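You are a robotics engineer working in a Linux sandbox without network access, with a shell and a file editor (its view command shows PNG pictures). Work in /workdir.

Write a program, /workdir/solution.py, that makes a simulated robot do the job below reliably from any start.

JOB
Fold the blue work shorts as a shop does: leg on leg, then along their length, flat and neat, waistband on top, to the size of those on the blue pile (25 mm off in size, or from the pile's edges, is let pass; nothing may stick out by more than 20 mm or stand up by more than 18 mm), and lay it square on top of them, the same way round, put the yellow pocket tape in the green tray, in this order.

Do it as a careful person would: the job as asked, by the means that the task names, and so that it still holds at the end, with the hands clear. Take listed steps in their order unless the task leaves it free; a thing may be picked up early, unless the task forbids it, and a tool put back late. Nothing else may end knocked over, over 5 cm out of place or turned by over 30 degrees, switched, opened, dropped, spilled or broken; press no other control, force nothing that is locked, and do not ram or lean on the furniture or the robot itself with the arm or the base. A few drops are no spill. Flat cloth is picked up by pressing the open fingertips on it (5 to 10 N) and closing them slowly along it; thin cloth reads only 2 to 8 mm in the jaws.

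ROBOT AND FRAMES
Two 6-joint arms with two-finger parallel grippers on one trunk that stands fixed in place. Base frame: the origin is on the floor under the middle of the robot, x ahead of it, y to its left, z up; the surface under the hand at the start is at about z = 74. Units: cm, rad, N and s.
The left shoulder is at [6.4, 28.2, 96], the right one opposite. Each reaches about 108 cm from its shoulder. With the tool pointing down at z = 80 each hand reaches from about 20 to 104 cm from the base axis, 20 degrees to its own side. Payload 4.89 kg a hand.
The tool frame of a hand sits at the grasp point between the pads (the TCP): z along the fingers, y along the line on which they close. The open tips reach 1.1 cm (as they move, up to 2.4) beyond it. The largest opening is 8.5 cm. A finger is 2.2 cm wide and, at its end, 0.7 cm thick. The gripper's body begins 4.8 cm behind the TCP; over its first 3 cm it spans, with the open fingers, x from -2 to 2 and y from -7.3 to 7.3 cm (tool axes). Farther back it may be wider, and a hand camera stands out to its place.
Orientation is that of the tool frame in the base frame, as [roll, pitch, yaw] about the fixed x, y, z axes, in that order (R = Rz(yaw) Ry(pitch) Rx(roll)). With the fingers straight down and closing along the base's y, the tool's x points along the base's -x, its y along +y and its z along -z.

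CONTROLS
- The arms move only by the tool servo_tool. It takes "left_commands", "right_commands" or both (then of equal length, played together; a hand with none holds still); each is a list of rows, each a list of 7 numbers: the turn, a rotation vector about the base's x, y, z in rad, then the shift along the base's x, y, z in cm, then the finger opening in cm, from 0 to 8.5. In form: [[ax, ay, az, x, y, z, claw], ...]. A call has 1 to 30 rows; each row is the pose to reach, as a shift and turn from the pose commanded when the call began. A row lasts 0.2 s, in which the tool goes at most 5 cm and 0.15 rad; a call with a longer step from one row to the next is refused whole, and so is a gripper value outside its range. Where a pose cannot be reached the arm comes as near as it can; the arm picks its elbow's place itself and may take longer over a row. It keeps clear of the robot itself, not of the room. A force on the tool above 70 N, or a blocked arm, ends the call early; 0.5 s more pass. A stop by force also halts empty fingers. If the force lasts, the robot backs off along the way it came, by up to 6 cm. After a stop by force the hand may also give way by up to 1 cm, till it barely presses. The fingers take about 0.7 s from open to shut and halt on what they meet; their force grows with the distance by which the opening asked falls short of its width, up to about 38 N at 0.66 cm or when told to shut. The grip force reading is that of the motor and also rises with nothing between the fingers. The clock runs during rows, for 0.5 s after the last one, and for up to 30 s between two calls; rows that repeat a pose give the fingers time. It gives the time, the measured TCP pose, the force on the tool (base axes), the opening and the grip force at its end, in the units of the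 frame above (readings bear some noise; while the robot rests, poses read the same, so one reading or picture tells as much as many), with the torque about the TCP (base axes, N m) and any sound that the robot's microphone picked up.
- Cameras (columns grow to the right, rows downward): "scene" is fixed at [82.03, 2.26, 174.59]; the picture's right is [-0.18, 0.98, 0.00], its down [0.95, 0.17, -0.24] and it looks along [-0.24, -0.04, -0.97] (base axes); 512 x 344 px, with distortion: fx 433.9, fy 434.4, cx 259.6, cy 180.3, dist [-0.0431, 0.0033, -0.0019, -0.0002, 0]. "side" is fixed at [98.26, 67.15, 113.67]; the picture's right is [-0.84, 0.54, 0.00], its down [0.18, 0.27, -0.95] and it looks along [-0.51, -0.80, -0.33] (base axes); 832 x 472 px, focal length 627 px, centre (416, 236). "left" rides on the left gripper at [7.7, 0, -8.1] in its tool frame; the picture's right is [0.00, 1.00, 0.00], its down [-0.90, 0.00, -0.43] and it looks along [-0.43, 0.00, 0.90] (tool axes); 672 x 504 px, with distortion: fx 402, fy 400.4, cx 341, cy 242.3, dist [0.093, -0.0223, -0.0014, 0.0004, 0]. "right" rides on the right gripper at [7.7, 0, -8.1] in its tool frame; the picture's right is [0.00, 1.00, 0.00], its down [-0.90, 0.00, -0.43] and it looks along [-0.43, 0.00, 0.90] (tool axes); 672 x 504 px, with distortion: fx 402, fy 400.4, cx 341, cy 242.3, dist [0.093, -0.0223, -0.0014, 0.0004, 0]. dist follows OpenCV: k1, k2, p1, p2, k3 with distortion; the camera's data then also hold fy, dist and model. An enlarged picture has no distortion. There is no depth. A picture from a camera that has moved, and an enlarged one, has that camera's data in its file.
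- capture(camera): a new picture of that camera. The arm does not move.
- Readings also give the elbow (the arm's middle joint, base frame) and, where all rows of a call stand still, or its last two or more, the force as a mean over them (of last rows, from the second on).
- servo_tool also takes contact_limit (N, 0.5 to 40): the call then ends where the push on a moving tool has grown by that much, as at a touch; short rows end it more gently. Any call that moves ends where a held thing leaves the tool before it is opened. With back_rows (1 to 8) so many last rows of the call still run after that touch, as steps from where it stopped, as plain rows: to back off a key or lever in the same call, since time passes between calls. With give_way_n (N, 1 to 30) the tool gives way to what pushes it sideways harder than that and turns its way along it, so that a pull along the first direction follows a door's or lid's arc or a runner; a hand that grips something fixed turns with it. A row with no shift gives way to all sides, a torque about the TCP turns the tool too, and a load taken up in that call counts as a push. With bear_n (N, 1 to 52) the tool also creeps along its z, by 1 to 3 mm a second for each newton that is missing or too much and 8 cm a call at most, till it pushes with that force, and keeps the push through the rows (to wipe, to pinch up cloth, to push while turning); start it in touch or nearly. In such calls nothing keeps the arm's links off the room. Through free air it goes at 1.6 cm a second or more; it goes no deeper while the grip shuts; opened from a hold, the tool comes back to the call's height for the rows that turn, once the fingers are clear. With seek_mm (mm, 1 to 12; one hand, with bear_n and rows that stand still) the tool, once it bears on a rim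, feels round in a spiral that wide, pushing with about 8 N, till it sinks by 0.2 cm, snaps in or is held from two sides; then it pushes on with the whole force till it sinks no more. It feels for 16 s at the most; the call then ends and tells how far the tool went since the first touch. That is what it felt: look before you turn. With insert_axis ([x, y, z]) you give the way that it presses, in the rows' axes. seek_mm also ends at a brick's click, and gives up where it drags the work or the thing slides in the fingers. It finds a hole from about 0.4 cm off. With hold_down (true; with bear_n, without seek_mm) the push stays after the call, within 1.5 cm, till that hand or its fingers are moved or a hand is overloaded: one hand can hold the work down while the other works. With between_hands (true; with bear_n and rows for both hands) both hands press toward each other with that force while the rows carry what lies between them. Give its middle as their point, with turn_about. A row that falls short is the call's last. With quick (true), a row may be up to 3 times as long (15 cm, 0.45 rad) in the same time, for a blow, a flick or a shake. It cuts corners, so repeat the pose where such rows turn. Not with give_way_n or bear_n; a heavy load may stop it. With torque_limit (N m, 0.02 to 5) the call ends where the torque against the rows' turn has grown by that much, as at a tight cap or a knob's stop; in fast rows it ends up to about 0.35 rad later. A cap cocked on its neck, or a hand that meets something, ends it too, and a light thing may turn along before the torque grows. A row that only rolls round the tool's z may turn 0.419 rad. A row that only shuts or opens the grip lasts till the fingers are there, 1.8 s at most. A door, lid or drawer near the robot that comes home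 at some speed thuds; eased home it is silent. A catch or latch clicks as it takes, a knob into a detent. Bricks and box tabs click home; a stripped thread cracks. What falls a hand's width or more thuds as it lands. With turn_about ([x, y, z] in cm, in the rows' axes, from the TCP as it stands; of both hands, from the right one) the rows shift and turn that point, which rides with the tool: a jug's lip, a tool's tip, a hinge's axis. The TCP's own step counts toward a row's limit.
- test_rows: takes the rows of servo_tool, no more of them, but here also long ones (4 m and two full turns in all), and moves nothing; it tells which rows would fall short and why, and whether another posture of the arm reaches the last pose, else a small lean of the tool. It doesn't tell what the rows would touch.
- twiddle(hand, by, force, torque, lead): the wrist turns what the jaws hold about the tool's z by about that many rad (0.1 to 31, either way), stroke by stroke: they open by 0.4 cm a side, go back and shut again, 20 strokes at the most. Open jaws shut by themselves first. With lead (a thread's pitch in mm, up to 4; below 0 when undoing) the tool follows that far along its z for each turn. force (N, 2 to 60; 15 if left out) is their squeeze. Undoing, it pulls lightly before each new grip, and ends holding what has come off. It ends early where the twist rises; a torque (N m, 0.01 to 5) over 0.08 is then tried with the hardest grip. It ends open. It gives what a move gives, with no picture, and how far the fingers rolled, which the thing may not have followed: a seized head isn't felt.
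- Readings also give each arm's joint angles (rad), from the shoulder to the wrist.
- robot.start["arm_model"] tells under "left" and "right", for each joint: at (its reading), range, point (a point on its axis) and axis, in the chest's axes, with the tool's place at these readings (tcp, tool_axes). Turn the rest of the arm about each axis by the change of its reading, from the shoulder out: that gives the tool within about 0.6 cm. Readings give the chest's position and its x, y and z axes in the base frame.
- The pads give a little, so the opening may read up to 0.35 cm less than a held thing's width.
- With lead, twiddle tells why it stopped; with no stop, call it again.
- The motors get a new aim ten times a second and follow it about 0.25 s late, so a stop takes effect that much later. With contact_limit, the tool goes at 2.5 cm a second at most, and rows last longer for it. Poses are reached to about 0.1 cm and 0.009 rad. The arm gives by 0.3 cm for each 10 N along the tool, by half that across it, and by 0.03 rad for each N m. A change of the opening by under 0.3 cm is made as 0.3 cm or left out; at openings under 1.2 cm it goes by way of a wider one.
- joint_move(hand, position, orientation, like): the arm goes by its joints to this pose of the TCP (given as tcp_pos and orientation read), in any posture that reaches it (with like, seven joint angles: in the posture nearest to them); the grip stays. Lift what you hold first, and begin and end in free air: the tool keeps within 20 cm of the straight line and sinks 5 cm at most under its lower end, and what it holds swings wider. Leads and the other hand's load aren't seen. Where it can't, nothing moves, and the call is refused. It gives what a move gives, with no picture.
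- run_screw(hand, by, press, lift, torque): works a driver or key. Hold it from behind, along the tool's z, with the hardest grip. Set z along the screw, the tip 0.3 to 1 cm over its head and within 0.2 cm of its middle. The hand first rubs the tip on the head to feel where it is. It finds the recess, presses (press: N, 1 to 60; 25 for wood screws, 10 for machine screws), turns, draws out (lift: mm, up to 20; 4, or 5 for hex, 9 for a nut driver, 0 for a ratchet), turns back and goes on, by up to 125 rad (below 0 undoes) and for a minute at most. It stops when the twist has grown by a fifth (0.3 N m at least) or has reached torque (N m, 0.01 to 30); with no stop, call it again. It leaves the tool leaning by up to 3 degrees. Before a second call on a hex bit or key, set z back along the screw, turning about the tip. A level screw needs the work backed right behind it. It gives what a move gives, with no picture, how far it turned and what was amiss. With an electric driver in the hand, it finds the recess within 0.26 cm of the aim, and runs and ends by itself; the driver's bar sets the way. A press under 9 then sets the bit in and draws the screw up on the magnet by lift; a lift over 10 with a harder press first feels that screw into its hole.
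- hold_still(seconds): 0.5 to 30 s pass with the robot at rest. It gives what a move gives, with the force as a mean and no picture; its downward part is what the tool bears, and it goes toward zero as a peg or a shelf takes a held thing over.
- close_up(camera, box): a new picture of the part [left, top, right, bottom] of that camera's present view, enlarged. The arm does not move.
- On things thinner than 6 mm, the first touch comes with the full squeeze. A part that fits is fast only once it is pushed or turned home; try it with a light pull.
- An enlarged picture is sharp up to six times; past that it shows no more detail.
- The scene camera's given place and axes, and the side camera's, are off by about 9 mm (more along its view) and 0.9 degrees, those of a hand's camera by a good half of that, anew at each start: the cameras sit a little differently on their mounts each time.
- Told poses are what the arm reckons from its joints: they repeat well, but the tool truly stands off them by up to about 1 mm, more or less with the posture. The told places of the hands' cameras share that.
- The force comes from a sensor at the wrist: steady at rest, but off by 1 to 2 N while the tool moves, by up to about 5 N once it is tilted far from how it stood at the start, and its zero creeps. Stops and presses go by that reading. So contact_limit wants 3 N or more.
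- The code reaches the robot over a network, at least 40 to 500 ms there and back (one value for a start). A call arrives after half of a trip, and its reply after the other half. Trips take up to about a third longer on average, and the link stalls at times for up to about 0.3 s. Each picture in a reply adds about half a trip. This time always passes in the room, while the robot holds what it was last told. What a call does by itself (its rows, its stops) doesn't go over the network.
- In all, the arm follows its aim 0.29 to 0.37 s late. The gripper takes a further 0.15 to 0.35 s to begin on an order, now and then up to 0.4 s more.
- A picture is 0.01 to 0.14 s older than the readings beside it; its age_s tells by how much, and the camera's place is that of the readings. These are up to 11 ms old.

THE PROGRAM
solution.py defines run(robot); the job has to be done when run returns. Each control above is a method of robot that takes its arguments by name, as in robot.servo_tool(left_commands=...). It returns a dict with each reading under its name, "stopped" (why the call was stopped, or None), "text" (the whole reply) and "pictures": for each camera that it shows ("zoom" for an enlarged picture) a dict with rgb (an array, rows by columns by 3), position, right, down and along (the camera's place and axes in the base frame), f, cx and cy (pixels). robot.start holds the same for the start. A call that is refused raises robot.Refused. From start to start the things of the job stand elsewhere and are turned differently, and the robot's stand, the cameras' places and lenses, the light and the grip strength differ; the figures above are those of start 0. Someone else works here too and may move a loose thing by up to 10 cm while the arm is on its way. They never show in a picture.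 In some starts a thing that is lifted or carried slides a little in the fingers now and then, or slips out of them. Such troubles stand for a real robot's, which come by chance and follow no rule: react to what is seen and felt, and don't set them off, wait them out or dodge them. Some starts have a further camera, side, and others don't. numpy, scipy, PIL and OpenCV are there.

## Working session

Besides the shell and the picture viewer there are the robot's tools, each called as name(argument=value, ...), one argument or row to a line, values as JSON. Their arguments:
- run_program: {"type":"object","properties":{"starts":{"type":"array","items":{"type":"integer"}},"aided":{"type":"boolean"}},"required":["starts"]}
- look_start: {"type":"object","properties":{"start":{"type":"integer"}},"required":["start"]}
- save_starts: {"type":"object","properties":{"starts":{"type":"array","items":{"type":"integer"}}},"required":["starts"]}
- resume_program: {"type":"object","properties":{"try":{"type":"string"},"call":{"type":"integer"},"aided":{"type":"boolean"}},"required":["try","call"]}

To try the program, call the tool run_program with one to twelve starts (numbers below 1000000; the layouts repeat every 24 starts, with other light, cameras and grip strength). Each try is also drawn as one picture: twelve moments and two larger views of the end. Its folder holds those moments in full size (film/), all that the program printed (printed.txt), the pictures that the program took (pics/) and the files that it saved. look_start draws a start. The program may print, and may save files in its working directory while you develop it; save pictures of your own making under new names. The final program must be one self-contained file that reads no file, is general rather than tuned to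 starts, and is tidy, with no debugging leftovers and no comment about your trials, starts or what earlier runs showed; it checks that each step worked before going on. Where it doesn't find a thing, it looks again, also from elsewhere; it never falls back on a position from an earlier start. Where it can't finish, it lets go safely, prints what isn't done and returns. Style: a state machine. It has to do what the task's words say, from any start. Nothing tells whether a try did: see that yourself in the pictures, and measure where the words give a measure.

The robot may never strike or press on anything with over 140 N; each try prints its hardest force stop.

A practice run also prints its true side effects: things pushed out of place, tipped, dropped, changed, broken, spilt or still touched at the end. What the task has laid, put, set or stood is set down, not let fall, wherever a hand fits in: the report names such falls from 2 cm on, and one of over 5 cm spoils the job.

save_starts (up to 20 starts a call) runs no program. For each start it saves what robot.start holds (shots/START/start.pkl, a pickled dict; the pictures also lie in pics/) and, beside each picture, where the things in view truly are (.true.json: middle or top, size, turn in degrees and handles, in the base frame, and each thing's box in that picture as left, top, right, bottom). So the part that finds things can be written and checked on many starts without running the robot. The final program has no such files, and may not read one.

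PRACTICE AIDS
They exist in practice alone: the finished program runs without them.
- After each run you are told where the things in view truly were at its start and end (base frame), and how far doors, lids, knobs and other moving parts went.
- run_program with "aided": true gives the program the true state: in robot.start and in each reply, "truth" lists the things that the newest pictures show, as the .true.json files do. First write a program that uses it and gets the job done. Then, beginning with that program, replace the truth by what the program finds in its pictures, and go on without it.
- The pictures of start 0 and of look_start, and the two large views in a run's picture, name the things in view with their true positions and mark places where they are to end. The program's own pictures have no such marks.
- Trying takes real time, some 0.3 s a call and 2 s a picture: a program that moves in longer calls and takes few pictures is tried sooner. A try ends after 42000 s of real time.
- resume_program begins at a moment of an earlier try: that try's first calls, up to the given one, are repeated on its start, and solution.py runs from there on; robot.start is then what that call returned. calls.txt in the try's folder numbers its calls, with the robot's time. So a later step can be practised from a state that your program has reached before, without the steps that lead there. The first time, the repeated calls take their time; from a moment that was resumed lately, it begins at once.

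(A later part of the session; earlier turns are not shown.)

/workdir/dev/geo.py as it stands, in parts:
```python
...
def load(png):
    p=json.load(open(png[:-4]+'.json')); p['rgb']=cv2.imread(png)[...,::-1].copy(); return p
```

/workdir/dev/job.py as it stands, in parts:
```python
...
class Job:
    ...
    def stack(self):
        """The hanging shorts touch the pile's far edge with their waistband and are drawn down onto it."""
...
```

```bash
cd /workdir/runs; for r in 011_start34 011_start36 011_start43 011_start29; do echo "=== $r"; cat $r/printed.txt | cut -c1-400; grep -E "^(reach|hang|swing|down|released|pat|doubled|covers|== )" $r/log.txt | cut -c1-260; done
```

```text
=== 011_start34
layout 10 direct True unpinch False droop 36.0
end C [18.5, 3.7, 77.7] W [15.6, 19.1, 77.3] [13.2, 14.8, 77.3] H [15.8, 28.5, 78.0] [12.6, 27.8, 78.1] top 83.7 box [[-0.2, 26.8], [15.2, 29.2], [19.0, 1.1], [1.0, 0.1]]
patted C [18.5, 3.6, 77.5] W [15.5, 19.2, 77.3] [13.2, 14.8, 77.3] H [15.8, 28.5, 78.0] [12.6, 27.8, 78.1] top 83.2 box [[0.6, 27.5], [15.3, 29.1], [18.8, 0.8], [1.2, 0.1]]
SURVEY CALIBRATE PARK_TAPE INSPECT LIFT_HEAP TAKE_TAIL SPREAD INSPECT REGRIP SPREAD INSPECT LEG_ON_LEG CHECK_LEGS FOLD STACK CHECK_STACK STOW_TAPE CHECK_TAPE t 228
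== SURVEY
== CALIBRATE
== PARK_TAPE
== INSPECT
== LIFT_HEAP
== TAKE_TAIL
== SPREAD
== INSPECT
== REGRIP
== SPREAD
== INSPECT
== LEG_ON_LEG
doubled [101. -10.] -55.0 C [-0.2, 1.9, 76.2] W [-1.8, 20.2, 75.8] [1.0, 17.1, 74.9] H [-43.1, 27.9, 74.1] [-45.9, 29.1, 74.8] top 78.4 box [[-45.9, 29.6], [1.0, 17.1], [0.2, 1.1], [-45.8, 8.6]] twist {'left': -180.0, 'right': -180.0}
== CHECK_LEGS
doubled [101.3 -10.6] -54.49045877773051 C [-0.9, 1.8, 76.2] W [-2.6, 20.1, 75.8] [0.2, 16.9, 74.9] H [-44.0, 27.4, 74.1] [-46.7, 28.5, 74.8] top 78.4 box [[-46.8, 29.1], [0.2, 16.9], [-0.4, 1.0], [-46.5, 8.1]] twist {'left': -180.0, 'right': -180.0}
covers 1.0 beyond 0.8992249965667725 pile [ 72.7 -22.3] -7.862043291481541
== FOLD
== STACK
reach 17.0 span 22.512287507153918
hang C [0.5, 5.1, 85.8] W [-3.0, 18.4, 85.3] [-5.2, 15.0, 81.8] H [-7.4, 28.7, 90.2] [-9.8, 27.6, 87.5] top 109.2 box [[-11.2, 28.0], [-6.9, 29.7], [1.2, 4.2], [-7.7, -0.2]]
swing 17.0 12.0 0.3 C [20.1, 4.7, 77.6] W [15.6, 18.8, 77.4] [15.0, 14.9, 77.3] H [17.3, 28.5, 80.5] [14.1, 27.6, 77.7] top 99.6 box [[12.7, 28.1], [18.0, 29.3], [21.3, 2.6], [10.3, 4.1]]
swing 17.0 12.0 3.5 C [20.4, 3.5, 77.5] W [16.0, 18.7, 77.3] [17.7, 15.2, 77.3] H [18.1, 28.2, 80.5] [14.6, 27.5, 77.7] top 99.6 box [[13.1, 28.1], [18.6, 29.1], [21.4, 1.9], [10.5, 3.9]]
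swing 17.0 12.0 7.0 C [23.3, 1.9, 77.9] W [19.5, 19.6, 77.5] [21.8, 15.9, 77.7] H [18.3, 28.5, 80.7] [15.2, 27.7, 77.7] top 99.7 box [[13.4, 28.1], [18.6, 29.4], [23.8, 1.0], [16.2, -0.3]]
swing 17.0 8.0 2.0 C [24.1, 2.1, 78.1] W [20.3, 19.8, 77.5] [22.5, 15.9, 77.6] H [17.7, 29.0, 80.8] [14.9, 28.0, 77.8] top 99.7 box [[13.2, 28.1], [18.0, 29.8], [24.4, 1.1], [16.3, -0.2]]
swing 17.0 14.0 2.0 C [18.9, 4.2, 77.5] W [15.8, 19.1, 77.4] [13.3, 15.2, 77.3] H [15.6, 29.0, 80.7] [12.7, 27.8, 78.0] top 99.7 box [[11.3, 28.2], [17.7, 28.9], [20.3, 1.3], [10.4, 3.9]]
down C [18.5, 3.8, 77.7] W [15.6, 19.1, 77.3] [13.2, 14.9, 77.3] H [15.8, 28.6, 78.1] [12.6, 27.8, 78.1] top 83.7 box [[0.5, 26.7], [15.8, 28.6], [19.3, 1.5], [1.1, 0.2]]
released C [18.5, 3.7, 77.7] W [15.6, 19.1, 77.3] [13.2, 14.8, 77.3] H [15.8, 28.5, 78.0] [12.6, 27.8, 78.1] top 83.7 box [[-0.2, 26.8], [15.2, 29.2], [19.0, 1.1], [1.0, 0.1]]
== CHECK_STACK
== pat
pat (24.0, 2.8) tip z 77.25 C [18.5, 3.7, 77.7] W [15.6, 19.1, 77.3] [13.2, 14.8, 77.3] H [15.8, 28.5, 78.0] [12.6, 27.8, 78.1] top 83.7 box [[-0.2, 26.8], [15.2, 29.2], [19.0, 1.1], [1.0, 0.1]]
pat (24.5, 16.0) tip z 77.17 C [18.5, 3.7, 77.7] W [15.6, 19.1, 77.3] [13.2, 14.8, 77.3] H [15.8, 28.5, 78.0] [12.6, 27.8, 78.1] top 83.7 box [[-0.2, 26.8], [15.2, 29.2], [19.0, 1.1], [1.0, 0.1]]
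pat (17.5, 8.0) tip z 77.97 C [18.5, 3.6, 77.5] W [15.7, 19.1, 77.3] [13.2, 14.8, 77.3] H [15.9, 28.3, 77.9] [12.6, 27.8, 78.1] top 83.2 box [[0.9, 27.5], [15.5, 29.0], [18.8, 0.8], [1.2, 0.1]]
pat (2.0, 2.8) tip z 78.08 C [18.5, 3.6, 77.5] W [15.7, 19.1, 77.3] [13.2, 14.8, 77.3] H [15.9, 28.3, 77.9] [12.6, 27.8, 78.1] top 83.2 box [[0.8, 27.5], [15.5, 29.0], [18.8, 0.8], [1.2, 0.1]]
pat (2.0, 24.5) tip z 77.97 C [18.5, 3.6, 77.5] W [15.5, 19.2, 77.3] [13.2, 14.8, 77.3] H [15.8, 28.5, 78.0] [12.6, 27.8, 78.1] top 83.2 box [[0.6, 27.5], [15.3, 29.1], [18.8, 0.8], [1.2, 0.1]]
== STOW_TAPE
== CHECK_TAPE
=== 011_start36
layout 12 direct False unpinch True droop 36.0
CHECK_LEGS: an arm fell short
INSPECT: an arm fell short
Not done: fold the shorts and lay them on the pile
Not done: put the tape in the tray
SURVEY CALIBRATE PARK_TAPE INSPECT LIFT_HEAP TAKE_TAIL SPREAD INSPECT REGRIP SPREAD INSPECT OPEN_OUT INSPECT LEG_ON_LEG CHECK_LEGS INSPECT INSPECT REGRIP SPREAD INSPECT REGRIP SPREAD INSPECT OPEN_OUT t 280
== SURVEY
== CALIBRATE
== PARK_TAPE
== INSPECT
== LIFT_HEAP
== TAKE_TAIL
== SPREAD
== INSPECT
== REGRIP
== SPREAD
== INSPECT
== OPEN_OUT
== INSPECT
== LEG_ON_LEG
doubled [95. 30.] 5.0 C [-1.0, 0.8, 75.0] W [-1.8, 19.6, 77.2] [-2.3, 18.3, 75.4] H [-47.8, 28.3, 74.1] [-48.5, 28.1, 76.2] top 77.6 box [[-47.4, 2.6], [-47.6, 29.4], [-1.8, 19.6], [-1.0, 0.8]] twist {'left': 3.3306690738754696e-16, 'right': 2.1094237467877974
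== CHECK_LEGS
== trouble
== INSPECT
== trouble
== INSPECT
== REGRIP
== SPREAD
== INSPECT
== REGRIP
== SPREAD
== INSPECT
== OPEN_OUT
=== 011_start43
layout 19 direct True unpinch True droop 28.0
end C [14.1, 2.0, 78.2] W [16.6, 20.4, 77.7] [13.3, 14.3, 77.4] H [13.5, 27.1, 77.8] [12.7, 29.0, 77.4] top 82.9 box [[0.3, 27.9], [14.8, 27.2], [13.4, 0.6], [1.5, 0.5]]
patted C [14.1, 2.0, 78.2] W [16.6, 20.4, 77.7] [13.3, 14.3, 77.4] H [13.5, 27.1, 77.8] [12.7, 29.0, 77.4] top 82.8 box [[0.2, 28.0], [14.8, 27.2], [13.3, 0.5], [1.3, 0.6]]
SURVEY CALIBRATE PARK_TAPE INSPECT LIFT_HEAP TAKE_TAIL SPREAD INSPECT LEG_ON_LEG CHECK_LEGS FOLD STACK CHECK_STACK STOW_TAPE CHECK_TAPE t 224
== SURVEY
== CALIBRATE
== PARK_TAPE
== INSPECT
== LIFT_HEAP
== TAKE_TAIL
== SPREAD
== INSPECT
== LEG_ON_LEG
doubled [99. -6.] -55.0 C [-0.3, 2.4, 76.4] W [-0.9, 21.0, 75.5] [1.9, 16.2, 75.2] H [-41.4, 26.8, 75.5] [-47.7, 28.2, 75.4] top 77.6 box [[-47.7, 28.2], [-0.9, 21.0], [0.4, 1.2], [-44.7, 8.5]] twist {'left': -179.99999999999997, 'right': -180.0}
== CHECK_LEGS
doubled [99.4 -6.9] -54.22440088720313 C [-1.3, 2.2, 76.4] W [-2.2, 20.8, 75.5] [0.7, 16.1, 75.2] H [-42.8, 26.0, 75.5] [-49.0, 27.3, 75.4] top 77.6 box [[-49.0, 27.3], [-2.2, 20.8], [-0.7, 1.0], [-45.8, 7.7]] twist {'left': -179.99999999999997, 'right': -180.
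covers 1.0 beyond 1.5992249250411987 pile [ 75.9 -18.1] -16.026031983682742
== FOLD
== STACK
reach 16.0 span 23.137348054644367
hang C [-1.5, 2.3, 85.0] W [-3.6, 19.7, 85.3] [-6.6, 13.9, 80.7] H [-8.2, 29.0, 90.4] [-11.5, 27.8, 86.6] top 109.3 box [[-12.4, 28.4], [-6.6, 28.8], [-1.3, 0.7], [-8.6, 0.1]]
swing 16.0 12.0 0.3 C [16.9, 2.0, 77.4] W [15.6, 20.1, 77.3] [15.9, 14.2, 77.3] H [15.1, 29.1, 80.9] [11.5, 28.2, 77.6] top 99.8 box [[10.3, 28.4], [17.4, 28.8], [17.6, 0.8], [7.9, 4.4]]
swing 16.0 12.0 3.5 C [19.1, 2.2, 77.7] W [16.7, 20.2, 77.3] [19.4, 14.6, 77.6] H [14.9, 29.2, 81.1] [11.4, 28.1, 77.6] top 99.9 box [[10.1, 28.2], [17.3, 28.9], [19.2, 0.4], [8.9, 4.5]]
swing 16.0 12.0 7.0 C [22.5, 2.5, 78.0] W [19.4, 20.3, 77.4] [22.5, 15.0, 78.0] H [14.7, 29.2, 81.0] [11.1, 28.0, 77.6] top 99.8 box [[9.8, 28.0], [17.2, 29.0], [22.8, 0.8], [10.3, 4.5]]
swing 16.0 8.0 2.0 C [24.0, 2.8, 78.1] W [20.8, 20.6, 77.5] [23.9, 15.1, 78.0] H [15.0, 29.2, 81.0] [11.7, 28.0, 77.6] top 99.9 box [[10.5, 27.9], [17.3, 29.1], [24.2, 1.1], [15.5, 0.2]]
swing 16.0 14.0 2.0 C [15.8, 2.1, 77.3] W [16.5, 20.1, 77.3] [13.6, 14.0, 77.3] H [15.8, 29.1, 81.1] [13.2, 28.2, 77.4] top 99.9 box [[12.0, 28.7], [17.4, 29.0], [17.6, 1.0], [7.6, 4.5]]
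down C [14.0, 2.0, 78.4] W [16.6, 20.4, 77.7] [13.3, 14.3, 77.4] H [13.3, 27.2, 77.9] [12.7, 29.0, 77.4] top 82.7 box [[0.5, 28.0], [15.2, 26.8], [13.3, 0.5], [1.4, 0.7]]
released C [14.1, 2.0, 78.2] W [16.6, 20.4, 77.7] [13.3, 14.3, 77.4] H [13.5, 27.1, 77.8] [12.7, 29.0, 77.4] top 82.9 box [[0.3, 27.9], [14.8, 27.2], [13.4, 0.6], [1.5, 0.5]]
== CHECK_STACK
== pat
pat (24.0, 2.8) tip z 77.36 C [14.1, 2.0, 78.2] W [16.6, 20.4, 77.7] [13.3, 14.3, 77.4] H [13.5, 27.1, 77.8] [12.7, 29.0, 77.4] top 82.9 box [[0.3, 27.9], [14.8, 27.2], [13.4, 0.6], [1.5, 0.5]]
pat (24.5, 16.0) tip z 77.33 C [14.1, 2.0, 78.2] W [16.6, 20.4, 77.7] [13.3, 14.3, 77.4] H [13.5, 27.1, 77.8] [12.7, 29.0, 77.4] top 82.9 box [[0.3, 27.9], [14.8, 27.2], [13.4, 0.6], [1.5, 0.5]]
pat (17.5, 8.0) tip z 77.32 C [14.1, 2.0, 78.2] W [16.6, 20.4, 77.7] [13.3, 14.3, 77.4] H [13.5, 27.1, 77.8] [12.7, 29.0, 77.4] top 82.9 box [[0.3, 27.9], [14.8, 27.2], [13.4, 0.6], [1.5, 0.5]]
pat (2.0, 2.8) tip z 78.13 C [14.1, 2.0, 78.2] W [16.6, 20.4, 77.7] [13.3, 14.3, 77.4] H [13.5, 27.1, 77.8] [12.7, 29.0, 77.4] top 82.8 box [[0.3, 27.9], [14.8, 27.2], [13.3, 0.5], [1.4, 0.5]]
pat (2.0, 24.5) tip z 77.99 C [14.1, 2.0, 78.2] W [16.6, 20.4, 77.7] [13.3, 14.3, 77.4] H [13.5, 27.1, 77.8] [12.7, 29.0, 77.4] top 82.8 box [[0.2, 28.0], [14.8, 27.2], [13.3, 0.5], [1.3, 0.6]]
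== STOW_TAPE
== CHECK_TAPE
=== 011_start29
layout 5 direct True unpinch False droop 44.0
REGRIP: a pinch missed the cloth
REGRIP: a pinch missed the cloth
REGRIP: a pinch missed the cloth
end C [21.2, 2.3, 78.0] W [19.3, 20.2, 78.5] [18.8, 19.2, 77.8] H [15.9, 30.0, 78.4] [12.6, 26.8, 77.8] top 84.1 box [[0.2, 1.4], [1.3, 29.5], [16.8, 30.5], [21.2, 2.3]]
patted C [21.3, 2.0, 77.4] W [19.6, 20.0, 78.3] [18.8, 19.2, 77.6] H [15.9, 30.0, 78.4] [12.6, 26.8, 77.8] top 83.3 box [[0.0, 1.4], [1.3, 29.5], [16.9, 30.5], [21.3, 2.0]]
SURVEY CALIBRATE PARK_TAPE INSPECT LIFT_HEAP TAKE_TAIL SPREAD INSPECT REGRIP INSPECT REGRIP INSPECT REGRIP INSPECT REGRIP SPREAD INSPECT LEG_ON_LEG CHECK_LEGS FOLD LEG_ON_LEG CHECK_LEGS FOLD STACK CHECK_STACK STOW_TAPE CHECK_TAPE t 319
== SURVEY
== CALIBRATE
== PARK_TAPE
== INSPECT
== LIFT_HEAP
== TAKE_TAIL
== SPREAD
== INSPECT
== REGRIP
== trouble
== INSPECT
== REGRIP
== trouble
== INSPECT
== REGRIP
== trouble
== INSPECT
== REGRIP
== SPREAD
== INSPECT
== LEG_ON_LEG
doubled [83. 46.] 50.0 C [0.2, 0.7, 75.4] W [-1.4, 19.5, 75.9] [0.6, 17.4, 74.5] H [-37.8, 26.8, 75.0] [-46.5, 26.9, 75.2] top 77.8 box [[-40.8, 5.5], [-46.3, 27.4], [0.6, 18.0], [0.2, 0.7]] twist {'left': 5.329070518200751e-15, 'right': 0.0}
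== CHECK_LEGS
doubled [83.2 46.9] 49.99999999999997 C [-0.6, 1.1, 75.4] W [-2.2, 19.9, 75.9] [-0.2, 17.8, 74.5] H [-38.6, 27.2, 75.0] [-47.3, 27.3, 75.2] top 77.8 box [[-41.6, 5.9], [-47.1, 27.8], [-0.2, 18.4], [-0.6, 1.1]] twist {'left': 5.329070518200751e-15, 'right': 0.0
covers 0.9977158519872088 beyond 1.7984498739242554 pile [ 75.3 -17.4] 5.514625657348262
== FOLD
== LEG_ON_LEG
doubled [83. 46.] 50.0 C [-0.9, 0.3, 75.2] W [-3.0, 18.7, 76.2] [-0.9, 17.7, 74.7] H [-39.9, 25.1, 75.0] [-47.8, 24.9, 74.7] top 77.8 box [[-46.9, 8.8], [-47.8, 26.0], [-1.0, 18.2], [-0.9, 0.3]] twist {'left': 2.1316282072803006e-14, 'right': 0.0}
== CHECK_LEGS
doubled [82.4 46.5] 47.34662681236541 C [-0.8, 1.1, 75.2] W [-2.0, 19.6, 76.2] [-0.0, 18.6, 74.7] H [-38.6, 27.7, 75.0] [-46.5, 27.9, 74.7] top 77.8 box [[-46.4, 11.8], [-46.4, 29.0], [-0.1, 19.0], [-0.8, 1.1]] twist {'left': 2.1316282072803006e-14, 'right': 0
covers 1.0 beyond 2.446899890899658 pile [ 75.3 -17.4] 5.565484109573674
== FOLD
== STACK
reach 20.0 span 24.197598693818456
hang C [5.3, 4.3, 85.8] W [1.0, 18.5, 85.6] [-1.3, 18.8, 82.3] H [-2.4, 30.1, 92.1] [-7.9, 25.0, 87.2] top 109.3 box [[-9.0, 25.3], [-1.3, 30.1], [5.3, 4.3], [-5.3, 1.2]]
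swing 20.0 12.0 0.3 C [23.5, 2.7, 77.4] W [19.8, 19.3, 77.9] [19.1, 19.0, 77.3] H [20.4, 29.9, 82.0] [14.3, 25.3, 78.2] top 99.8 box [[18.6, 1.1], [13.0, 25.2], [22.1, 29.8], [23.5, 2.7]]
swing 20.0 12.0 3.5 C [23.9, 2.4, 77.6] W [21.0, 20.1, 78.3] [21.8, 19.3, 77.5] H [20.3, 30.1, 82.3] [13.6, 25.4, 78.5] top 99.9 box [[16.0, 2.8], [12.6, 25.5], [20.2, 31.4], [23.9, 2.4]]
swing 20.0 12.0 7.0 C [26.4, 1.9, 77.7] W [24.0, 20.0, 78.9] [25.3, 19.2, 78.0] H [20.9, 30.3, 82.4] [14.8, 25.2, 78.3] top 100.0 box [[18.6, 1.1], [13.8, 25.3], [22.1, 30.4], [26.4, 1.9]]
swing 20.0 8.0 2.0 C [26.8, 1.7, 77.7] W [24.9, 20.1, 79.1] [26.3, 19.3, 78.1] H [22.0, 30.3, 82.5] [16.4, 25.1, 77.8] top 99.9 box [[18.6, 1.1], [19.0, 30.4], [23.1, 30.3], [26.8, 1.7]]
swing 20.0 13.0 2.0 C [22.7, 3.0, 77.3] W [19.4, 19.6, 78.1] [18.9, 19.2, 77.4] H [19.9, 30.1, 82.2] [13.3, 25.6, 78.6] top 100.0 box [[12.1, 25.3], [20.2, 31.3], [22.5, 2.1], [16.2, 2.8]]
down C [21.2, 2.3, 78.1] W [19.3, 20.3, 78.5] [18.8, 19.2, 77.7] H [15.8, 30.0, 78.3] [12.6, 26.8, 77.8] top 84.3 box [[0.9, 1.3], [1.1, 28.9], [16.7, 30.5], [21.2, 2.3]]
released C [21.2, 2.3, 77.9] W [19.3, 20.2, 78.5] [18.8, 19.2, 77.7] H [15.9, 30.0, 78.4] [12.6, 26.8, 77.8] top 84.1 box [[0.2, 1.4], [1.3, 29.5], [16.8, 30.5], [21.2, 2.3]]
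== CHECK_STACK
== pat
pat (24.0, 2.8) tip z 77.37 C [21.2, 2.3, 77.9] W [19.3, 20.2, 78.5] [18.8, 19.2, 77.8] H [15.9, 30.0, 78.4] [12.6, 26.8, 77.8] top 84.1 box [[0.2, 1.4], [1.3, 29.5], [16.8, 30.5], [21.2, 2.3]]
pat (24.5, 16.0) tip z 77.48 C [21.2, 2.3, 77.9] W [19.3, 20.2, 78.5] [18.8, 19.2, 77.8] H [15.9, 30.0, 78.4] [12.6, 26.8, 77.8] top 84.1 box [[0.2, 1.4], [1.3, 29.5], [16.8, 30.5], [21.2, 2.3]]
pat (17.5, 8.0) tip z 77.80 C [21.3, 2.0, 77.4] W [19.5, 19.8, 78.3] [18.8, 19.2, 77.7] H [15.9, 30.0, 78.4] [12.6, 26.8, 77.8] top 83.3 box [[0.1, 1.4], [1.4, 29.5], [16.9, 30.4], [21.3, 2.0]]
pat (2.0, 2.8) tip z 78.19 C [21.3, 2.0, 77.4] W [19.5, 19.8, 78.3] [18.8, 19.2, 77.7] H [15.9, 30.0, 78.4] [12.6, 26.8, 77.8] top 83.3 box [[0.0, 1.3], [0.6, 28.7], [16.9, 30.4], [21.3, 2.0]]
pat (2.0, 24.5) tip z 77.97 C [21.3, 2.0, 77.4] W [19.6, 20.0, 78.3] [18.8, 19.2, 77.6] H [15.9, 30.0, 78.4] [12.6, 26.8, 77.8] top 83.3 box [[0.0, 1.4], [1.3, 29.5], [16.9, 30.5], [21.3, 2.0]]
== STOW_TAPE
== CHECK_TAPE
```

```bash
cd /workdir/runs; cat 011_start36/calls.txt | cut -c1-200 | sed -n 1,100p; ls 011_start36 011_start36/film
```

```text
1 1.5 s servo_tool
2 1.7 s capture
3 1.9 s capture
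4 3.3 s servo_tool
5 3.4 s capture
6 3.7 s capture
7 6.5 s servo_tool
8 6.7 s capture
9 6.9 s capture
10 9.3 s servo_tool
11 9.4 s capture
12 9.8 s capture
13 12.4 s servo_tool
14 12.5 s capture
15 14.2 s servo_tool
16 16.7 s servo_tool
17 18.4 s servo_tool
18 22.6 s servo_tool
19 24.3 s servo_tool
20 26.3 s servo_tool
21 28.8 s servo_tool
22 29.0 s capture
23 29.2 s capture
24 31.7 s servo_tool
25 41.1 s servo_tool
26 42.8 s servo_tool
27 49.6 s servo_tool
28 52.1 s servo_tool
29 52.3 s capture
30 54.5 s servo_tool
31 58.5 s servo_tool
32 59.6 s servo_tool
33 62.1 s servo_tool
34 64.5 s servo_tool
35 68.7 s servo_tool
36 72.2 s servo_tool
37 73.3 s servo_tool
38 75.6 s servo_tool
39 75.8 s capture
40 76.0 s capture
41 79.5 s servo_tool
42 89.4 s servo_tool
43 91.3 s servo_tool
44 93.6 s servo_tool
45 96.3 s servo_tool
46 100.5 s servo_tool
47 104.8 s servo_tool
48 105.9 s servo_tool
49 108.7 s servo_tool
50 109.0 s capture
51 109.2 s capture
52 112.0 s servo_tool
53 121.8 s servo_tool
54 123.2 s servo_tool
55 128.0 s servo_tool
56 130.3 s servo_tool
57 135.4 s servo_tool
58 139.1 s servo_tool
59 140.2 s servo_tool
60 142.9 s servo_tool
61 143.1 s capture
62 143.3 s capture
63 146.2 s servo_tool
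64 154.5 s servo_tool
65 156.2 s servo_tool
66 162.2 s servo_tool
67 169.3 s servo_tool
68 170.5 s servo_tool
69 170.6 s capture
70 170.9 s capture
71 172.6 s servo_tool
72 172.8 s capture
73 173.1 s capture
74 175.3 s servo_tool
75 175.4 s capture
76 175.7 s capture
77 178.5 s servo_tool
78 187.5 s servo_tool
79 189.2 s servo_tool
80 191.8 s servo_tool
81 194.0 s servo_tool
82 198.2 s servo_tool
83 202.2 s servo_tool
84 203.4 s servo_tool
85 206.1 s servo_tool
86 206.2 s capture
87 206.4 s capture
88 209.3 s servo_tool
89 217.7 s servo_tool
90 219.6 s servo_tool
91 222.9 s servo_tool
92 227.7 s servo_tool
93 231.8 s servo_tool
94 236.6 s servo_tool
95 238.5 s servo_tool
96 241.4 s servo_tool
97 241.5 s capture
98 241.8 s capture
99 244.7 s servo_tool
100 253.7 s servo_tool
011_start36:
calls.txt
cap002.pkl
cap003.pkl
cap005.pkl
cap006.pkl
cap008.pkl
cap009.pkl
cap011.pkl
cap012.pkl
cap014.pkl
cap022.pkl
cap023.pkl
cap029.pkl
cap039.pkl
cap040.pkl
cap050.pkl
cap051.pkl
cap061.pkl
cap062.pkl
cap069.pkl
cap070.pkl
cap072.pkl
cap073.pkl
cap075.pkl
cap076.pkl
cap086.pkl
cap087.pkl
cap097.pkl
cap098.pkl
film
film.png
log.txt
pics
printed.txt
solution.py

011_start36/film:
00_0s.png
01_18s.png
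02_32s.png
03_58s.png
04_79s.png
05_105s.png
06_122s.png
07_154s.png
08_173s.png
09_209s.png
10_237s.png
11_280s.png
```

```bash
cd /workdir/runs; for r in 011_start34 011_start29; do sed -n '/== FOLD/,/== CHECK_STACK/p' $r/log.txt | grep -E "^  #.*rows|^swing|!" | cut -c1-210 | tail -26; done; sed -n '/== LEG_ON_LEG/,/== INSPECT/p' 011_start36/log.txt | cut -c1-250; python3 - <<'E'
import pickle
s=pickle.load(open('/workdir/shots/3/start.pkl','rb'))
print(s['arm_model']['left']); print(s['text'][:3000])
E
```

```text
  #57 rows 9 wall 2690 t 125.9  L [83.6  9.8 76.7] F[ 0.  -0.2  2.1] o6.03 R [65.4 -3.2 76.7] F[-0.7  0.1 -0.3] o6.01
  #58 rows 12 wall 2900 t 131.2  L [83.8  9.8 77. ] F[-1.8 -1.5  7.9] o0.73 R [65.6 -3.1 76.8] F[0.8 1.  7.1] o0.68
  #59 rows 2 wall 2944 t 132.4  L [83.6  9.9 80.3] F[-1.  -1.  -0.4] o0.73 R [65.4 -3.3 80.3] F[ 1.  1. -1.] o0.65
  #60 rows 27 wall 3131 t 138.6  L [ 63.6 -23.2 107.7] F[-0.5 -2.3  0.6] o0.68 R [ 62.4 -46.5 109.2] F[-0.1  2.5 -1. ] o0.65
  #62 rows 7 wall 3203 t 141.1  L [ 87.5 -26.4  98.5] F[-1.5 -2.1  1.5] o0.68 R [ 86.1 -49.8  99.6] F[ 0.2  1.9 -0.7] o0.65
swing 17.0 12.0 0.3 C [20.1, 4.7, 77.6] W [15.6, 18.8, 77.4] [15.0, 14.9, 77.3] H [17.3, 28.5, 80.5] [14.1, 27.6, 77.7] top 99.6 box [[12.7, 28.1], [18.0, 29.3], [21.3, 2.6], [10.3, 4.1]]
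  #64 rows 18 wall 3339 t 145.6  L [ 63.5 -23.1 107.6] F[-0.4 -2.5  1.2] o0.68 R [ 62.4 -46.6 109.1] F[ 0.1  2.8 -1.2] o0.65
  #65 rows 7 wall 3421 t 148.0  L [ 87.5 -26.4  98.5] F[-0.4 -1.6  2.2] o0.68 R [ 86.2 -49.9  99.6] F[ 0.3  2.5 -1.1] o0.65
swing 17.0 12.0 3.5 C [20.4, 3.5, 77.5] W [16.0, 18.7, 77.3] [17.7, 15.2, 77.3] H [18.1, 28.2, 80.5] [14.6, 27.5, 77.7] top 99.6 box [[13.1, 28.1], [18.6, 29.1], [21.4, 1.9], [10.5, 3.9]]
  #67 rows 17 wall 3571 t 152.3  L [ 63.6 -23.1 107.6] F[-0.1 -2.2  1.1] o0.68 R [ 62.4 -46.5 109.1] F[-0.1  2.  -2. ] o0.65
  #68 rows 7 wall 3655 t 154.7  L [ 87.5 -26.4  98.5] F[-0.9 -2.5  1.7] o0.68 R [ 86.1 -49.9  99.6] F[-0.2  1.7 -1. ] o0.65
swing 17.0 12.0 7.0 C [23.3, 1.9, 77.9] W [19.5, 19.6, 77.5] [21.8, 15.9, 77.7] H [18.3, 28.5, 80.7] [15.2, 27.7, 77.7] top 99.7 box [[13.4, 28.1], [18.6, 29.4], [23.8, 1.0], [16.2, -0.3]]
  #70 rows 15 wall 3803 t 158.6  L [ 71.5 -24.1 107.6] F[ 0.3 -3.4  0.7] o0.68 R [ 70.2 -47.7 109.1] F[ 0.1  2.5 -1.6] o0.65
  #71 rows 7 wall 3888 t 160.8  L [ 87.6 -26.5  98.5] F[-0.7 -2.   1.4] o0.68 R [ 86.2 -49.9  99.7] F[-0.4  2.1 -1. ] o0.65
swing 17.0 8.0 2.0 C [24.1, 2.1, 78.1] W [20.3, 19.8, 77.5] [22.5, 15.9, 77.6] H [17.7, 29.0, 80.8] [14.9, 28.0, 77.8] top 99.7 box [[13.2, 28.1], [18.0, 29.8], [24.4, 1.1], [16.3, -0.2]]
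  #73 rows 19 wall 4041 t 165.6  L [ 59.6 -22.5 107.6] F[-0.9 -1.8  1.4] o0.68 R [ 58.4 -46.  109. ] F[ 0.3  2.  -1.6] o0.65
  #74 rows 7 wall 4122 t 168.0  L [ 87.5 -26.4  98.5] F[-0.4 -1.7  1.5] o0.68 R [ 86.2 -49.8  99.6] F[-0.5  1.  -1.5] o0.65
swing 17.0 14.0 2.0 C [18.9, 4.2, 77.5] W [15.8, 19.1, 77.4] [13.3, 15.2, 77.3] H [15.6, 29.0, 80.7] [12.7, 27.8, 78.0] top 99.7 box [[11.3, 28.2], [17.7, 28.9], [20.3, 1.3], [10.4, 3.9]]
  #76 rows 10 wall 4233 t 170.9  L [ 72.9 -25.3  80.1] F[-0.8  0.4  4.2] o0.68 R [ 69.9 -47.6  80.2] F[-0.3  0.5 -0.5] o0.65
  #78 rows 7 wall 4310 t 173.7  L [ 69.2 -24.7  83.2] F[0.  0.  2.1] o2.65 R [ 66.2 -47.2  83.2] F[-0.1 -0.2 -1.1] o2.55
  #85 rows 12 wall 3959 t 190.6  L [83.1 42.9 77. ] F[-1.9  0.5  6.7] o0.55 R [68.3 25.1 77.1] F[ 2.2 -0.4  8.1] o0.76
  #86 rows 2 wall 4002 t 191.8  L [83.  42.8 80.3] F[-0.1 -1.1 -0.1] o0.55 R [68.1 25.1 80.3] F[ 1.1 -0.3 -1.1] o0.65
  #87 rows 27 wall 4174 t 198.0  L [ 86.  -11.2 132.2] F[-0.9  1.1 -4.2] o0.53 R [ 69.3 -13.6 116.1] F[ 6.2 -2.5 -0.2] o0.60
  #88 rows 29 wall 4354 t 205.6  L [78.5 45.6 80.8] F[ 1.4  0.6 -0.5] o2.59 R [63.2 27.5 80.7] F[ 3.  -1.  -0.9] o2.59
  #89 rows 10 wall 4365 t 208.8  L [ 74.1  19.9 117.6] F[ 0.5 -0.3  0.8] o8.52 R [ 79.4 -31.  116.5] F[ 0.3 -0.3 -0.1] o8.52
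  #93 rows 9 wall 4393 t 212.2  L [66.  25.1 76.7] F[-0.3 -0.9  1.5] o6.04 R [83.3  9.2 77. ] F[ 1.4 -0.2 -0.2] o6.04
  #94 rows 12 wall 4609 t 218.2  L [66.2 25.1 77. ] F[ 2.1 -0.7  7. ] o1.24 R [83.6  9.1 77. ] F[1.7 1.3 7. ] o0.76
  #95 rows 3 wall 4656 t 219.7  L [66.  25.1 80.3] F[ 1.  -0.5  0.6] o1.12 R [82.5  8.5 80.3] F[ 1.9 -0.5 -1.3] o0.76
  #96 rows 30 wall 4835 t 226.5  L [ 69.6 -20.  107.7] F[ 2.7 -4.5 -2. ] o1.08 R [ 73.2 -44.6 109. ] F[ 0.3  5.  -1.6] o0.72
  #97 rows 1 wall 4856 t 227.5  L [ 69.7 -19.8 107.7] F[ 2.3 -6.7 -2.8] o1.08 R [ 73.2 -44.6 109. ] F[ 0.2  6.7 -1.4] o0.72
  #99 rows 7 wall 4910 t 230.1  L [ 93.7 -17.5  98.7] F[ 2.3 -5.8 -2.2] o1.08 R [ 97.4 -42.4  99.5] F[-0.1  6.7 -1.1] o0.72
swing 20.0 12.0 0.3 C [23.5, 2.7, 77.4] W [19.8, 19.3, 77.9] [19.1, 19.0, 77.3] H [20.4, 29.9, 82.0] [14.3, 25.3, 78.2] top 99.8 box [[18.6, 1.1], [13.0, 25.2], [22.1, 29.8], [23.5, 2.7]]
  #101 rows 18 wall 5023 t 234.7  L [ 69.8 -19.7 107.6] F[ 3.1 -7.7 -3.1] o1.08 R [ 73.2 -44.6 109. ] F[ 0.9  7.9 -1.3] o0.72
  #102 rows 7 wall 5086 t 237.1  L [ 93.8 -17.5  98.7] F[ 1.4 -6.7 -1.8] o1.08 R [ 97.4 -42.4  99.6] F[-0.3  6.1 -1.2] o0.72
swing 20.0 12.0 3.5 C [23.9, 2.4, 77.6] W [21.0, 20.1, 78.3] [21.8, 19.3, 77.5] H [20.3, 30.1, 82.3] [13.6, 25.4, 78.5] top 99.9 box [[16.0, 2.8], [12.6, 25.5], [20.2, 31.4], [23.9, 2.4]]
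  #104 rows 18 wall 5209 t 241.8  L [ 69.8 -19.7 107.6] F[ 2.8 -6.7 -2.8] o1.08 R [ 73.1 -44.7 108.8] F[ 0.5  6.6 -1.1] o0.72
  #105 rows 7 wall 5261 t 244.2  L [ 93.7 -17.5  98.7] F[ 2.2 -6.1 -1.8] o1.08 R [ 97.4 -42.4  99.7] F[-0.1  5.8 -0.3] o0.72
swing 20.0 12.0 7.0 C [26.4, 1.9, 77.7] W [24.0, 20.0, 78.9] [25.3, 19.2, 78.0] H [20.9, 30.3, 82.4] [14.8, 25.2, 78.3] top 100.0 box [[18.6, 1.1], [13.8, 25.3], [22.1, 30.4], [26.4, 1.9]]
  #107 rows 15 wall 5345 t 248.2  L [ 77.8 -18.9 107.7] F[ 2.6 -7.3 -2.2] o1.08 R [ 81.1 -43.9 108.8] F[ 0.3  6.8 -0.8] o0.72
  #108 rows 7 wall 5419 t 250.5  L [ 93.7 -17.5  98.6] F[ 2.2 -5.2 -1.6] o1.08 R [ 97.4 -42.5  99.6] F[-0.2  6.1 -0.8] o0.72
swing 20.0 8.0 2.0 C [26.8, 1.7, 77.7] W [24.9, 20.1, 79.1] [26.3, 19.3, 78.1] H [22.0, 30.3, 82.5] [16.4, 25.1, 77.8] top 99.9 box [[18.6, 1.1], [19.0, 30.4], [23.1, 30.3], [26.8, 1.7]]
  #110 rows 18 wall 5625 t 255.1  L [ 67.8 -19.9 107.6] F[ 3.  -7.6 -2.3] o1.08 R [ 71.2 -44.8 108.8] F[ 0.3  6.5 -1.2] o0.72
  #111 rows 7 wall 5730 t 257.6  L [ 93.7 -17.5  98.7] F[ 1.3 -5.1 -1.3] o1.08 R [ 97.5 -42.4  99.7] F[-0.1  5.1 -1. ] o0.72
swing 20.0 13.0 2.0 C [22.7, 3.0, 77.3] W [19.4, 19.6, 78.1] [18.9, 19.2, 77.4] H [19.9, 30.1, 82.2] [13.3, 25.6, 78.6] top 100.0 box [[12.1, 25.3], [20.2, 31.3], [22.5, 2.1], [16.2, 2.8]]
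  #113 rows 9 wall 5858 t 260.4  L [ 76.3 -20.   80. ] F[ 0.5 -1.7  1.1] o1.03 R [ 78.6 -44.5  80.1] F[ 3.6 -0.4  0. ] o0.72
  #115 rows 7 wall 6021 t 264.2  L [ 72.7 -20.4  83.2] F[ 1.   0.5 -0.5] o2.56 R [ 74.9 -44.8  83.2] F[ 3.2 -1.9 -0.7] o2.59
== LEG_ON_LEG
  #63 rows 9 wall 3043 t 146.2  L [95.5 10.2 76.8] F[ 0.7 -0.2  0.7] o4.49 R [72.5 10.4 76.9] F[1.  0.9 0.9] o4.52
       own [[52.9, 39.4, 74.8], [52.6, -18.3, 75.5], [97.6, -9.1, 74.7], [99.3, 28.0, 75.3]] neck [98.9, 9.7, 74.3] top 76.7 open 0.93
  #64 rows 12 wall 3275 t 154.5  L [95.8 10.1 76.9] F[2.  0.3 7.7] o0.82 R [72.6 10.4 76.9] F[-0.3  0.7  7.5] o0.43
       own [[53.7, 38.2, 74.7], [53.2, -17.3, 75.5], [98.5, -7.5, 74.7], [99.4, 26.4, 75.3]] neck [98.5, 10.0, 76.2] top 76.7 open 0.9
  #65 rows 2 wall 3332 t 156.2  L [95.5 10.2 80.4] F[ 0.3 -0.1 -0.3] o0.47 R [72.3 10.4 80.5] F[ 0.7  1.2 -0.6] o0.39
       own [[54.0, 37.7, 74.7], [53.4, -17.1, 75.5], [98.4, -6.1, 74.8], [99.0, 25.2, 75.3]] neck [98.2, 10.3, 79.7] top 79.9 open 0.87
  #66 rows 26 wall 3508 t 162.2  L [ 58.1 -26.2 130.6] F[-0.1  1.3 -2.5] o0.47 R [ 41.6 -16.3 116.8] F[3.8 2.7 3.9] o0.39
       own [[44.4, -16.9, 79.9], [41.7, -20.1, 80.1], [68.2, -33.1, 114.8], [67.1, -30.0, 114.5]] neck [60.5, -27.6, 130.9] top 130.9 open 0.1
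  #67 rows 27 wall 3725 t 169.3  L [91.5 33.  80.8] F[0.  1.8 0.9] o2.57 R [65.  28.2 81.4] F[2.4 2.7 3.2] o2.61
       own [[49.9, -2.4, 74.1], [49.1, -2.2, 76.2], [94.9, 10.3, 77.2], [94.3, 11.6, 75.4]] neck [94.1, 29.1, 75.0] top 77.6 open 0.48
doubled [95. 30.] 5.0 C [-1.0, 0.8, 75.0] W [-1.8, 19.6, 77.2] [-2.3, 18.3, 75.4] H [-47.8, 28.3, 74.1] [-48.5, 28.1, 76.2] top 77.6 box [[-47.4, 2.6], [-47.6, 29.4], [-1.8, 19.6], [-1.0, 0.8]] twist {'left': 3.3306690738754696e-16, 'right': 2.109423
== CHECK_LEGS
  #68 rows 11 wall 3729 t 170.5  L [91.5 33.  88. ] F[-0.2  2.   0.5] o2.57 R [64.5 27.8 84.8] F[2.1 2.8 3.4] o2.61
     ! right hand out of reach, approached as far as the arm can: row 2 (row 2: the arm would meet the other arm; short by 3.2 cm and 0.0 rad)
       own [[49.9, -2.4, 74.1], [49.1, -2.2, 76.2], [94.9, 10.3, 77.2], [94.3, 11.6, 75.4]] neck [94.1, 29.1, 75.0] top 77.6 open 0.48
TROUBLE Trouble('an arm fell short')
== trouble
  #69 capture scene trouble
  #70 capture side trouble
== INSPECT
{'at': [-0.07924, 0.25237, 0.0, 1.40063, 1.65318, 1.57149, -0.07889], 'range': [[-2.96706, 2.96706], [-1.65806, 1.95477], [0.0, 0.0], [0.03491, 2.86234], [-1.15192, 4.76475], [-2.96706, 2.96706], [-3.05433, 3.05433]], 'point': [[6.0, 42.0, 0.0], [7.09, 28.24, 0.0], [7.09, 28.24, 0.0], [16.63, 42.14, 41.15], [55.58, 45.24, 37.94], [56.59, 32.58, 37.93], [66.55, 33.38, 27.94]], 'axis': [[0.0, 0.0, -1.0], [-0.0792, 0.9969, 0.0], [0.0, 0.0, 0.0], [-0.0792, 0.9969, 0.0], [0.0792, -0.9969, 0.0], [0.9969, 0.0792, 0.0001], [-0.0001, -0.0007, 1.0]], 'slides': [False, False, False, False, False, False, False], 'tcp': [66.56, 33.39, 13.73], 'tool_axes': [[-1.0, -0.0004, -0.0001], [-0.0004, 1.0, 0.0007], [0.0001, 0.0007, -1.0]]}
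time: 0.0
left_tcp_pos: [66.56, 33.4, 109.73]
left_orientation: [3.142, 0.0, -3.142]
left_wrist_force: [0.0, 0.0, 0.0]
left_wrist_torque: [0.0, 0.0, 0.0]
left_opening: 8.53
left_finger_force: 0.0
left_joint angles: [-0.079, 0.253, 0.0, 1.401, 1.653, 1.571, -0.079]
left_elbow: [16.61, 42.1, 137.19]
right_tcp_pos: [63.43, -26.45, 101.63]
right_orientation: [-3.142, 0.0, 3.142]
right_wrist_force: [0.0, 0.0, 0.0]
right_wrist_torque: [0.0, 0.0, 0.0]
right_opening: 8.53
right_finger_force: 0.2
right_joint angles: [0.037, 0.248, 0.0, 1.616, 1.866, 1.571, 0.037]
right_elbow: [16.4, -40.9, 137.2]
chest position: [0.0, 0.01, 96.01]
chest axes: [[1.0, 0.0, 0.0], [0.0, 1.0, 0.0], [0.0, 0.0, 1.0]]
```

```bash
cd /workdir/dev; nproc; which gcc g++ cc clang tcc; python3 -c "import numba" ; cat > chain2.py <<'E'
"""batched 2-D flap with a clamped root on a lagging hand"""
import numpy as np
def hand(rows,wn,dt,T,pre=0.0):
    "rows: (a, h, phi, duration); first row is the start"
    P=np.array(rows,float); tt=np.r_[0,np.cumsum(P[1:,3])]+pre
    t=np.arange(0,T,dt); ts=np.floor(t/0.1)*0.1+0.1
    from scipy.signal import lfilter
    aim=np.stack([np.interp(ts,tt,P[:,k]) for k in range(3)],1)-P[0,:3]; k=np.exp(-wn*dt)
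    for _ in range(2): aim=lfilter([1-k],[1,-k],aim,axis=0)
    return aim+P[0,:3]
def sim(H,L,c,damp,drag,mu,dt,n=9,keep=50):
    "H: (N,T,3); angle coordinates"
    N,T,_=H.shape; l=(L/n)[:,None]*np.ones(n); EI=981*c**3
    tri=np.tril(np.ones((n,n)))  # node i = sum_{j<=i} l e_j
    m=np.ones(n); m[-1]=0.5; S=(m[:,None,None]*tri[:,:,None]*tri[:,None,:]).sum(0); W=tri.T@m
    th=np.zeros((N,n)); om=np.zeros((N,n)); acc=np.zeros_like(H); acc[:,1:-1]=np.diff(H,2,axis=1)/dt**2; vel=np.gradient(H,dt,axis=1)
    D=np.eye(n)-np.eye(n,k=-1); K=D.T@D; K[0,0]+=1.0; kb=(EI/l[:,0]**4)[:,None,None]*K; out=[]; anchor=np.zeros((N,n))
    for k in range(-int(0.8/dt),T):
        q=max(k,0); s,co=np.sin(th),np.cos(th); d=th[:,:,None]-th[:,None,:]
        x=H[:,q,0,None]+np.cumsum(l*s,1); z=H[:,q,1,None]-np.cumsum(l*co,1)
        vx=vel[:,q,0,None]+np.cumsum(l*co*om,1); vz=vel[:,q,1,None]+np.cumsum(l*s*om,1)
        vn=vx*co+vz*s; dn=drag[:,None]*abs(vn)*vn; dm=damp[:,None] if k>=0 else 14.0
        fx=-acc[:,q,0,None]-dm*vx-dn*co; fz=-981-acc[:,q,1,None]-dm*vz-dn*s
        nrm=np.maximum(np.where(z<0,-z*2e4-np.minimum(vz,5)*120,0),0); ft=np.clip(-(x-anchor)*1e4-vx*60,-mu[:,None]*nrm,mu[:,None]*nrm)
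        anchor=np.where(abs(ft)<mu[:,None]*nrm,anchor,x+ft/1e4); fx=fx+ft; fz=fz+nrm
        Q=(co*((fx*m)@tri)+s*((fz*m)@tri))/l-np.einsum('nij,nj->ni',S*np.sin(d),om**2)-np.einsum('nij,nj->ni',kb,th+0.012*om)
        Q[:,0]+=2*EI/l[:,0]**4*np.radians(H[:,q,2])
        om=om+dt*np.linalg.solve(S*np.cos(d)+dt*(0.012+dt)*kb,Q[...,None])[...,0]; th=th+dt*om
        if k>=0 and k%keep==0: out.append(np.stack([x,z],-1))
    return np.stack(out,1)
def batch(trials,T,dt=0.002):
    H=np.array([hand(t['rows'],t['wn'],dt,T) for t in trials]); H[...,2]+=np.array([t['open'] for t in trials])[:,None]
    g=lambda k:np.array([t[k] for t in trials],float)
    return H[:,::50],sim(H,g('L'),g('c'),g('damp'),g('drag'),g('mu'),dt)
def old(stride,dip):
    return [(-2*stride,29.5,70,0),(-stride,29.5,70,.2),(0,29.5,70,.2+max(stride-8,0)*0.04),(0,29.5-dip,70,.2),(0,20,70,.2)]
if __name__=='__main__':
    import itertools
    V=((12,.3),(12,3.5),(12,7),(8,2),(14,2)); obs=np.array([0.8,2.8,6,7,-0.5])
    P=[dict(wn=wn,c=c,damp=d,drag=dr,mu=0.7,L=26,open=o) for wn,c,d,dr,o in itertools.product((7,10,14,20),(3.5,4.5,5.5),(0.3,1.0,2.0),(0,0.01),(10,40))]
    H,X=batch([dict(p,rows=old(*v)) for p in P for v in V],2.0)
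    E=X[:,-1,-1,0].reshape(len(P),-1); st=(X[:,0,-1,0]-H[:,0,0]).reshape(len(P),-1)[:,0]
    for k in np.argsort(abs(E-obs).mean(1))[:14]: print(P[k],E[k].round(1),st[k].round(1),abs(E[k]-obs).mean().round(2))
E
time python3 chain2.py
```

```text
2
{'wn': 7, 'c': 3.5, 'damp': 0.3, 'drag': 0, 'mu': 0.7, 'L': 26, 'open': 10} [ 2.7  4.6  5.9  6.7 -0.5] 0.9 0.82
{'wn': 7, 'c': 3.5, 'damp': 0.3, 'drag': 0, 'mu': 0.7, 'L': 26, 'open': 40} [ 2.9  4.7  6.2  7.  -0.4] 1.3 0.88
{'wn': 7, 'c': 4.5, 'damp': 0.3, 'drag': 0, 'mu': 0.7, 'L': 26, 'open': 10} [ 2.7  4.3  6.5  7.7 -0.2] 1.8 0.98
{'wn': 7, 'c': 4.5, 'damp': 0.3, 'drag': 0.01, 'mu': 0.7, 'L': 26, 'open': 10} [3.2 4.4 6.1 7.4 1.2] 1.8 1.23
{'wn': 7, 'c': 4.5, 'damp': 1.0, 'drag': 0, 'mu': 0.7, 'L': 26, 'open': 10} [3.3 4.5 6.  7.3 1.2] 1.8 1.25
{'wn': 20, 'c': 3.5, 'damp': 0.3, 'drag': 0, 'mu': 0.7, 'L': 26, 'open': 10} [ 2.8  3.8  4.5  7.1 -2.2] -1.9 1.25
{'wn': 14, 'c': 3.5, 'damp': 0.3, 'drag': 0, 'mu': 0.7, 'L': 26, 'open': 10} [ 4.2  5.1  5.9  7.1 -0.2] -0.3 1.25
{'wn': 7, 'c': 4.5, 'damp': 0.3, 'drag': 0, 'mu': 0.7, 'L': 26, 'open': 40} [2.6 4.3 6.6 7.9 1.1] 2.6 1.26
{'wn': 7, 'c': 3.5, 'damp': 1.0, 'drag': 0, 'mu': 0.7, 'L': 26, 'open': 40} [3.3 4.6 6.  6.7 1.2] 1.3 1.28
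{'wn': 7, 'c': 3.5, 'damp': 0.3, 'drag': 0.01, 'mu': 0.7, 'L': 26, 'open': 40} [3.5 4.8 6.  6.8 1.2] 1.3 1.32
{'wn': 7, 'c': 3.5, 'damp': 0.3, 'drag': 0.01, 'mu': 0.7, 'L': 26, 'open': 10} [3.3 4.6 5.6 6.5 0.9] 0.9 1.33
{'wn': 7, 'c': 5.5, 'damp': 0.3, 'drag': 0, 'mu': 0.7, 'L': 26, 'open': 10} [2.9 4.4 6.3 8.1 1.2] 3.0 1.34
{'wn': 20, 'c': 3.5, 'damp': 0.3, 'drag': 0, 'mu': 0.7, 'L': 26, 'open': 40} [ 3.2  4.2  4.8  7.1 -2.2] -1.4 1.35
{'wn': 14, 'c': 3.5, 'damp': 0.3, 'drag': 0, 'mu': 0.7, 'L': 26, 'open': 40} [ 4.5  5.4  5.9  7.2 -0.2] 0.2 1.36which: no gcc in (/usr/local/sbin:/usr/local/bin:/usr/sbin:/usr/bin:/sbin:/bin)
which: no g++ in (/usr/local/sbin:/usr/local/bin:/usr/sbin:/usr/bin:/sbin:/bin)
which: no cc in (/usr/local/sbin:/usr/local/bin:/usr/sbin:/usr/bin:/sbin:/bin)
which: no clang in (/usr/local/sbin:/usr/local/bin:/usr/sbin:/usr/bin:/sbin:/bin)
which: no tcc in (/usr/local/sbin:/usr/local/bin:/usr/sbin:/usr/bin:/sbin:/bin)
Traceback (most recent call last):
  File "<string>", line 1, in <module>
    import numba
ModuleNotFoundError: No module named 'numba'

real	0m3.896s
user	0m3.768s
sys	0m0.149s
```

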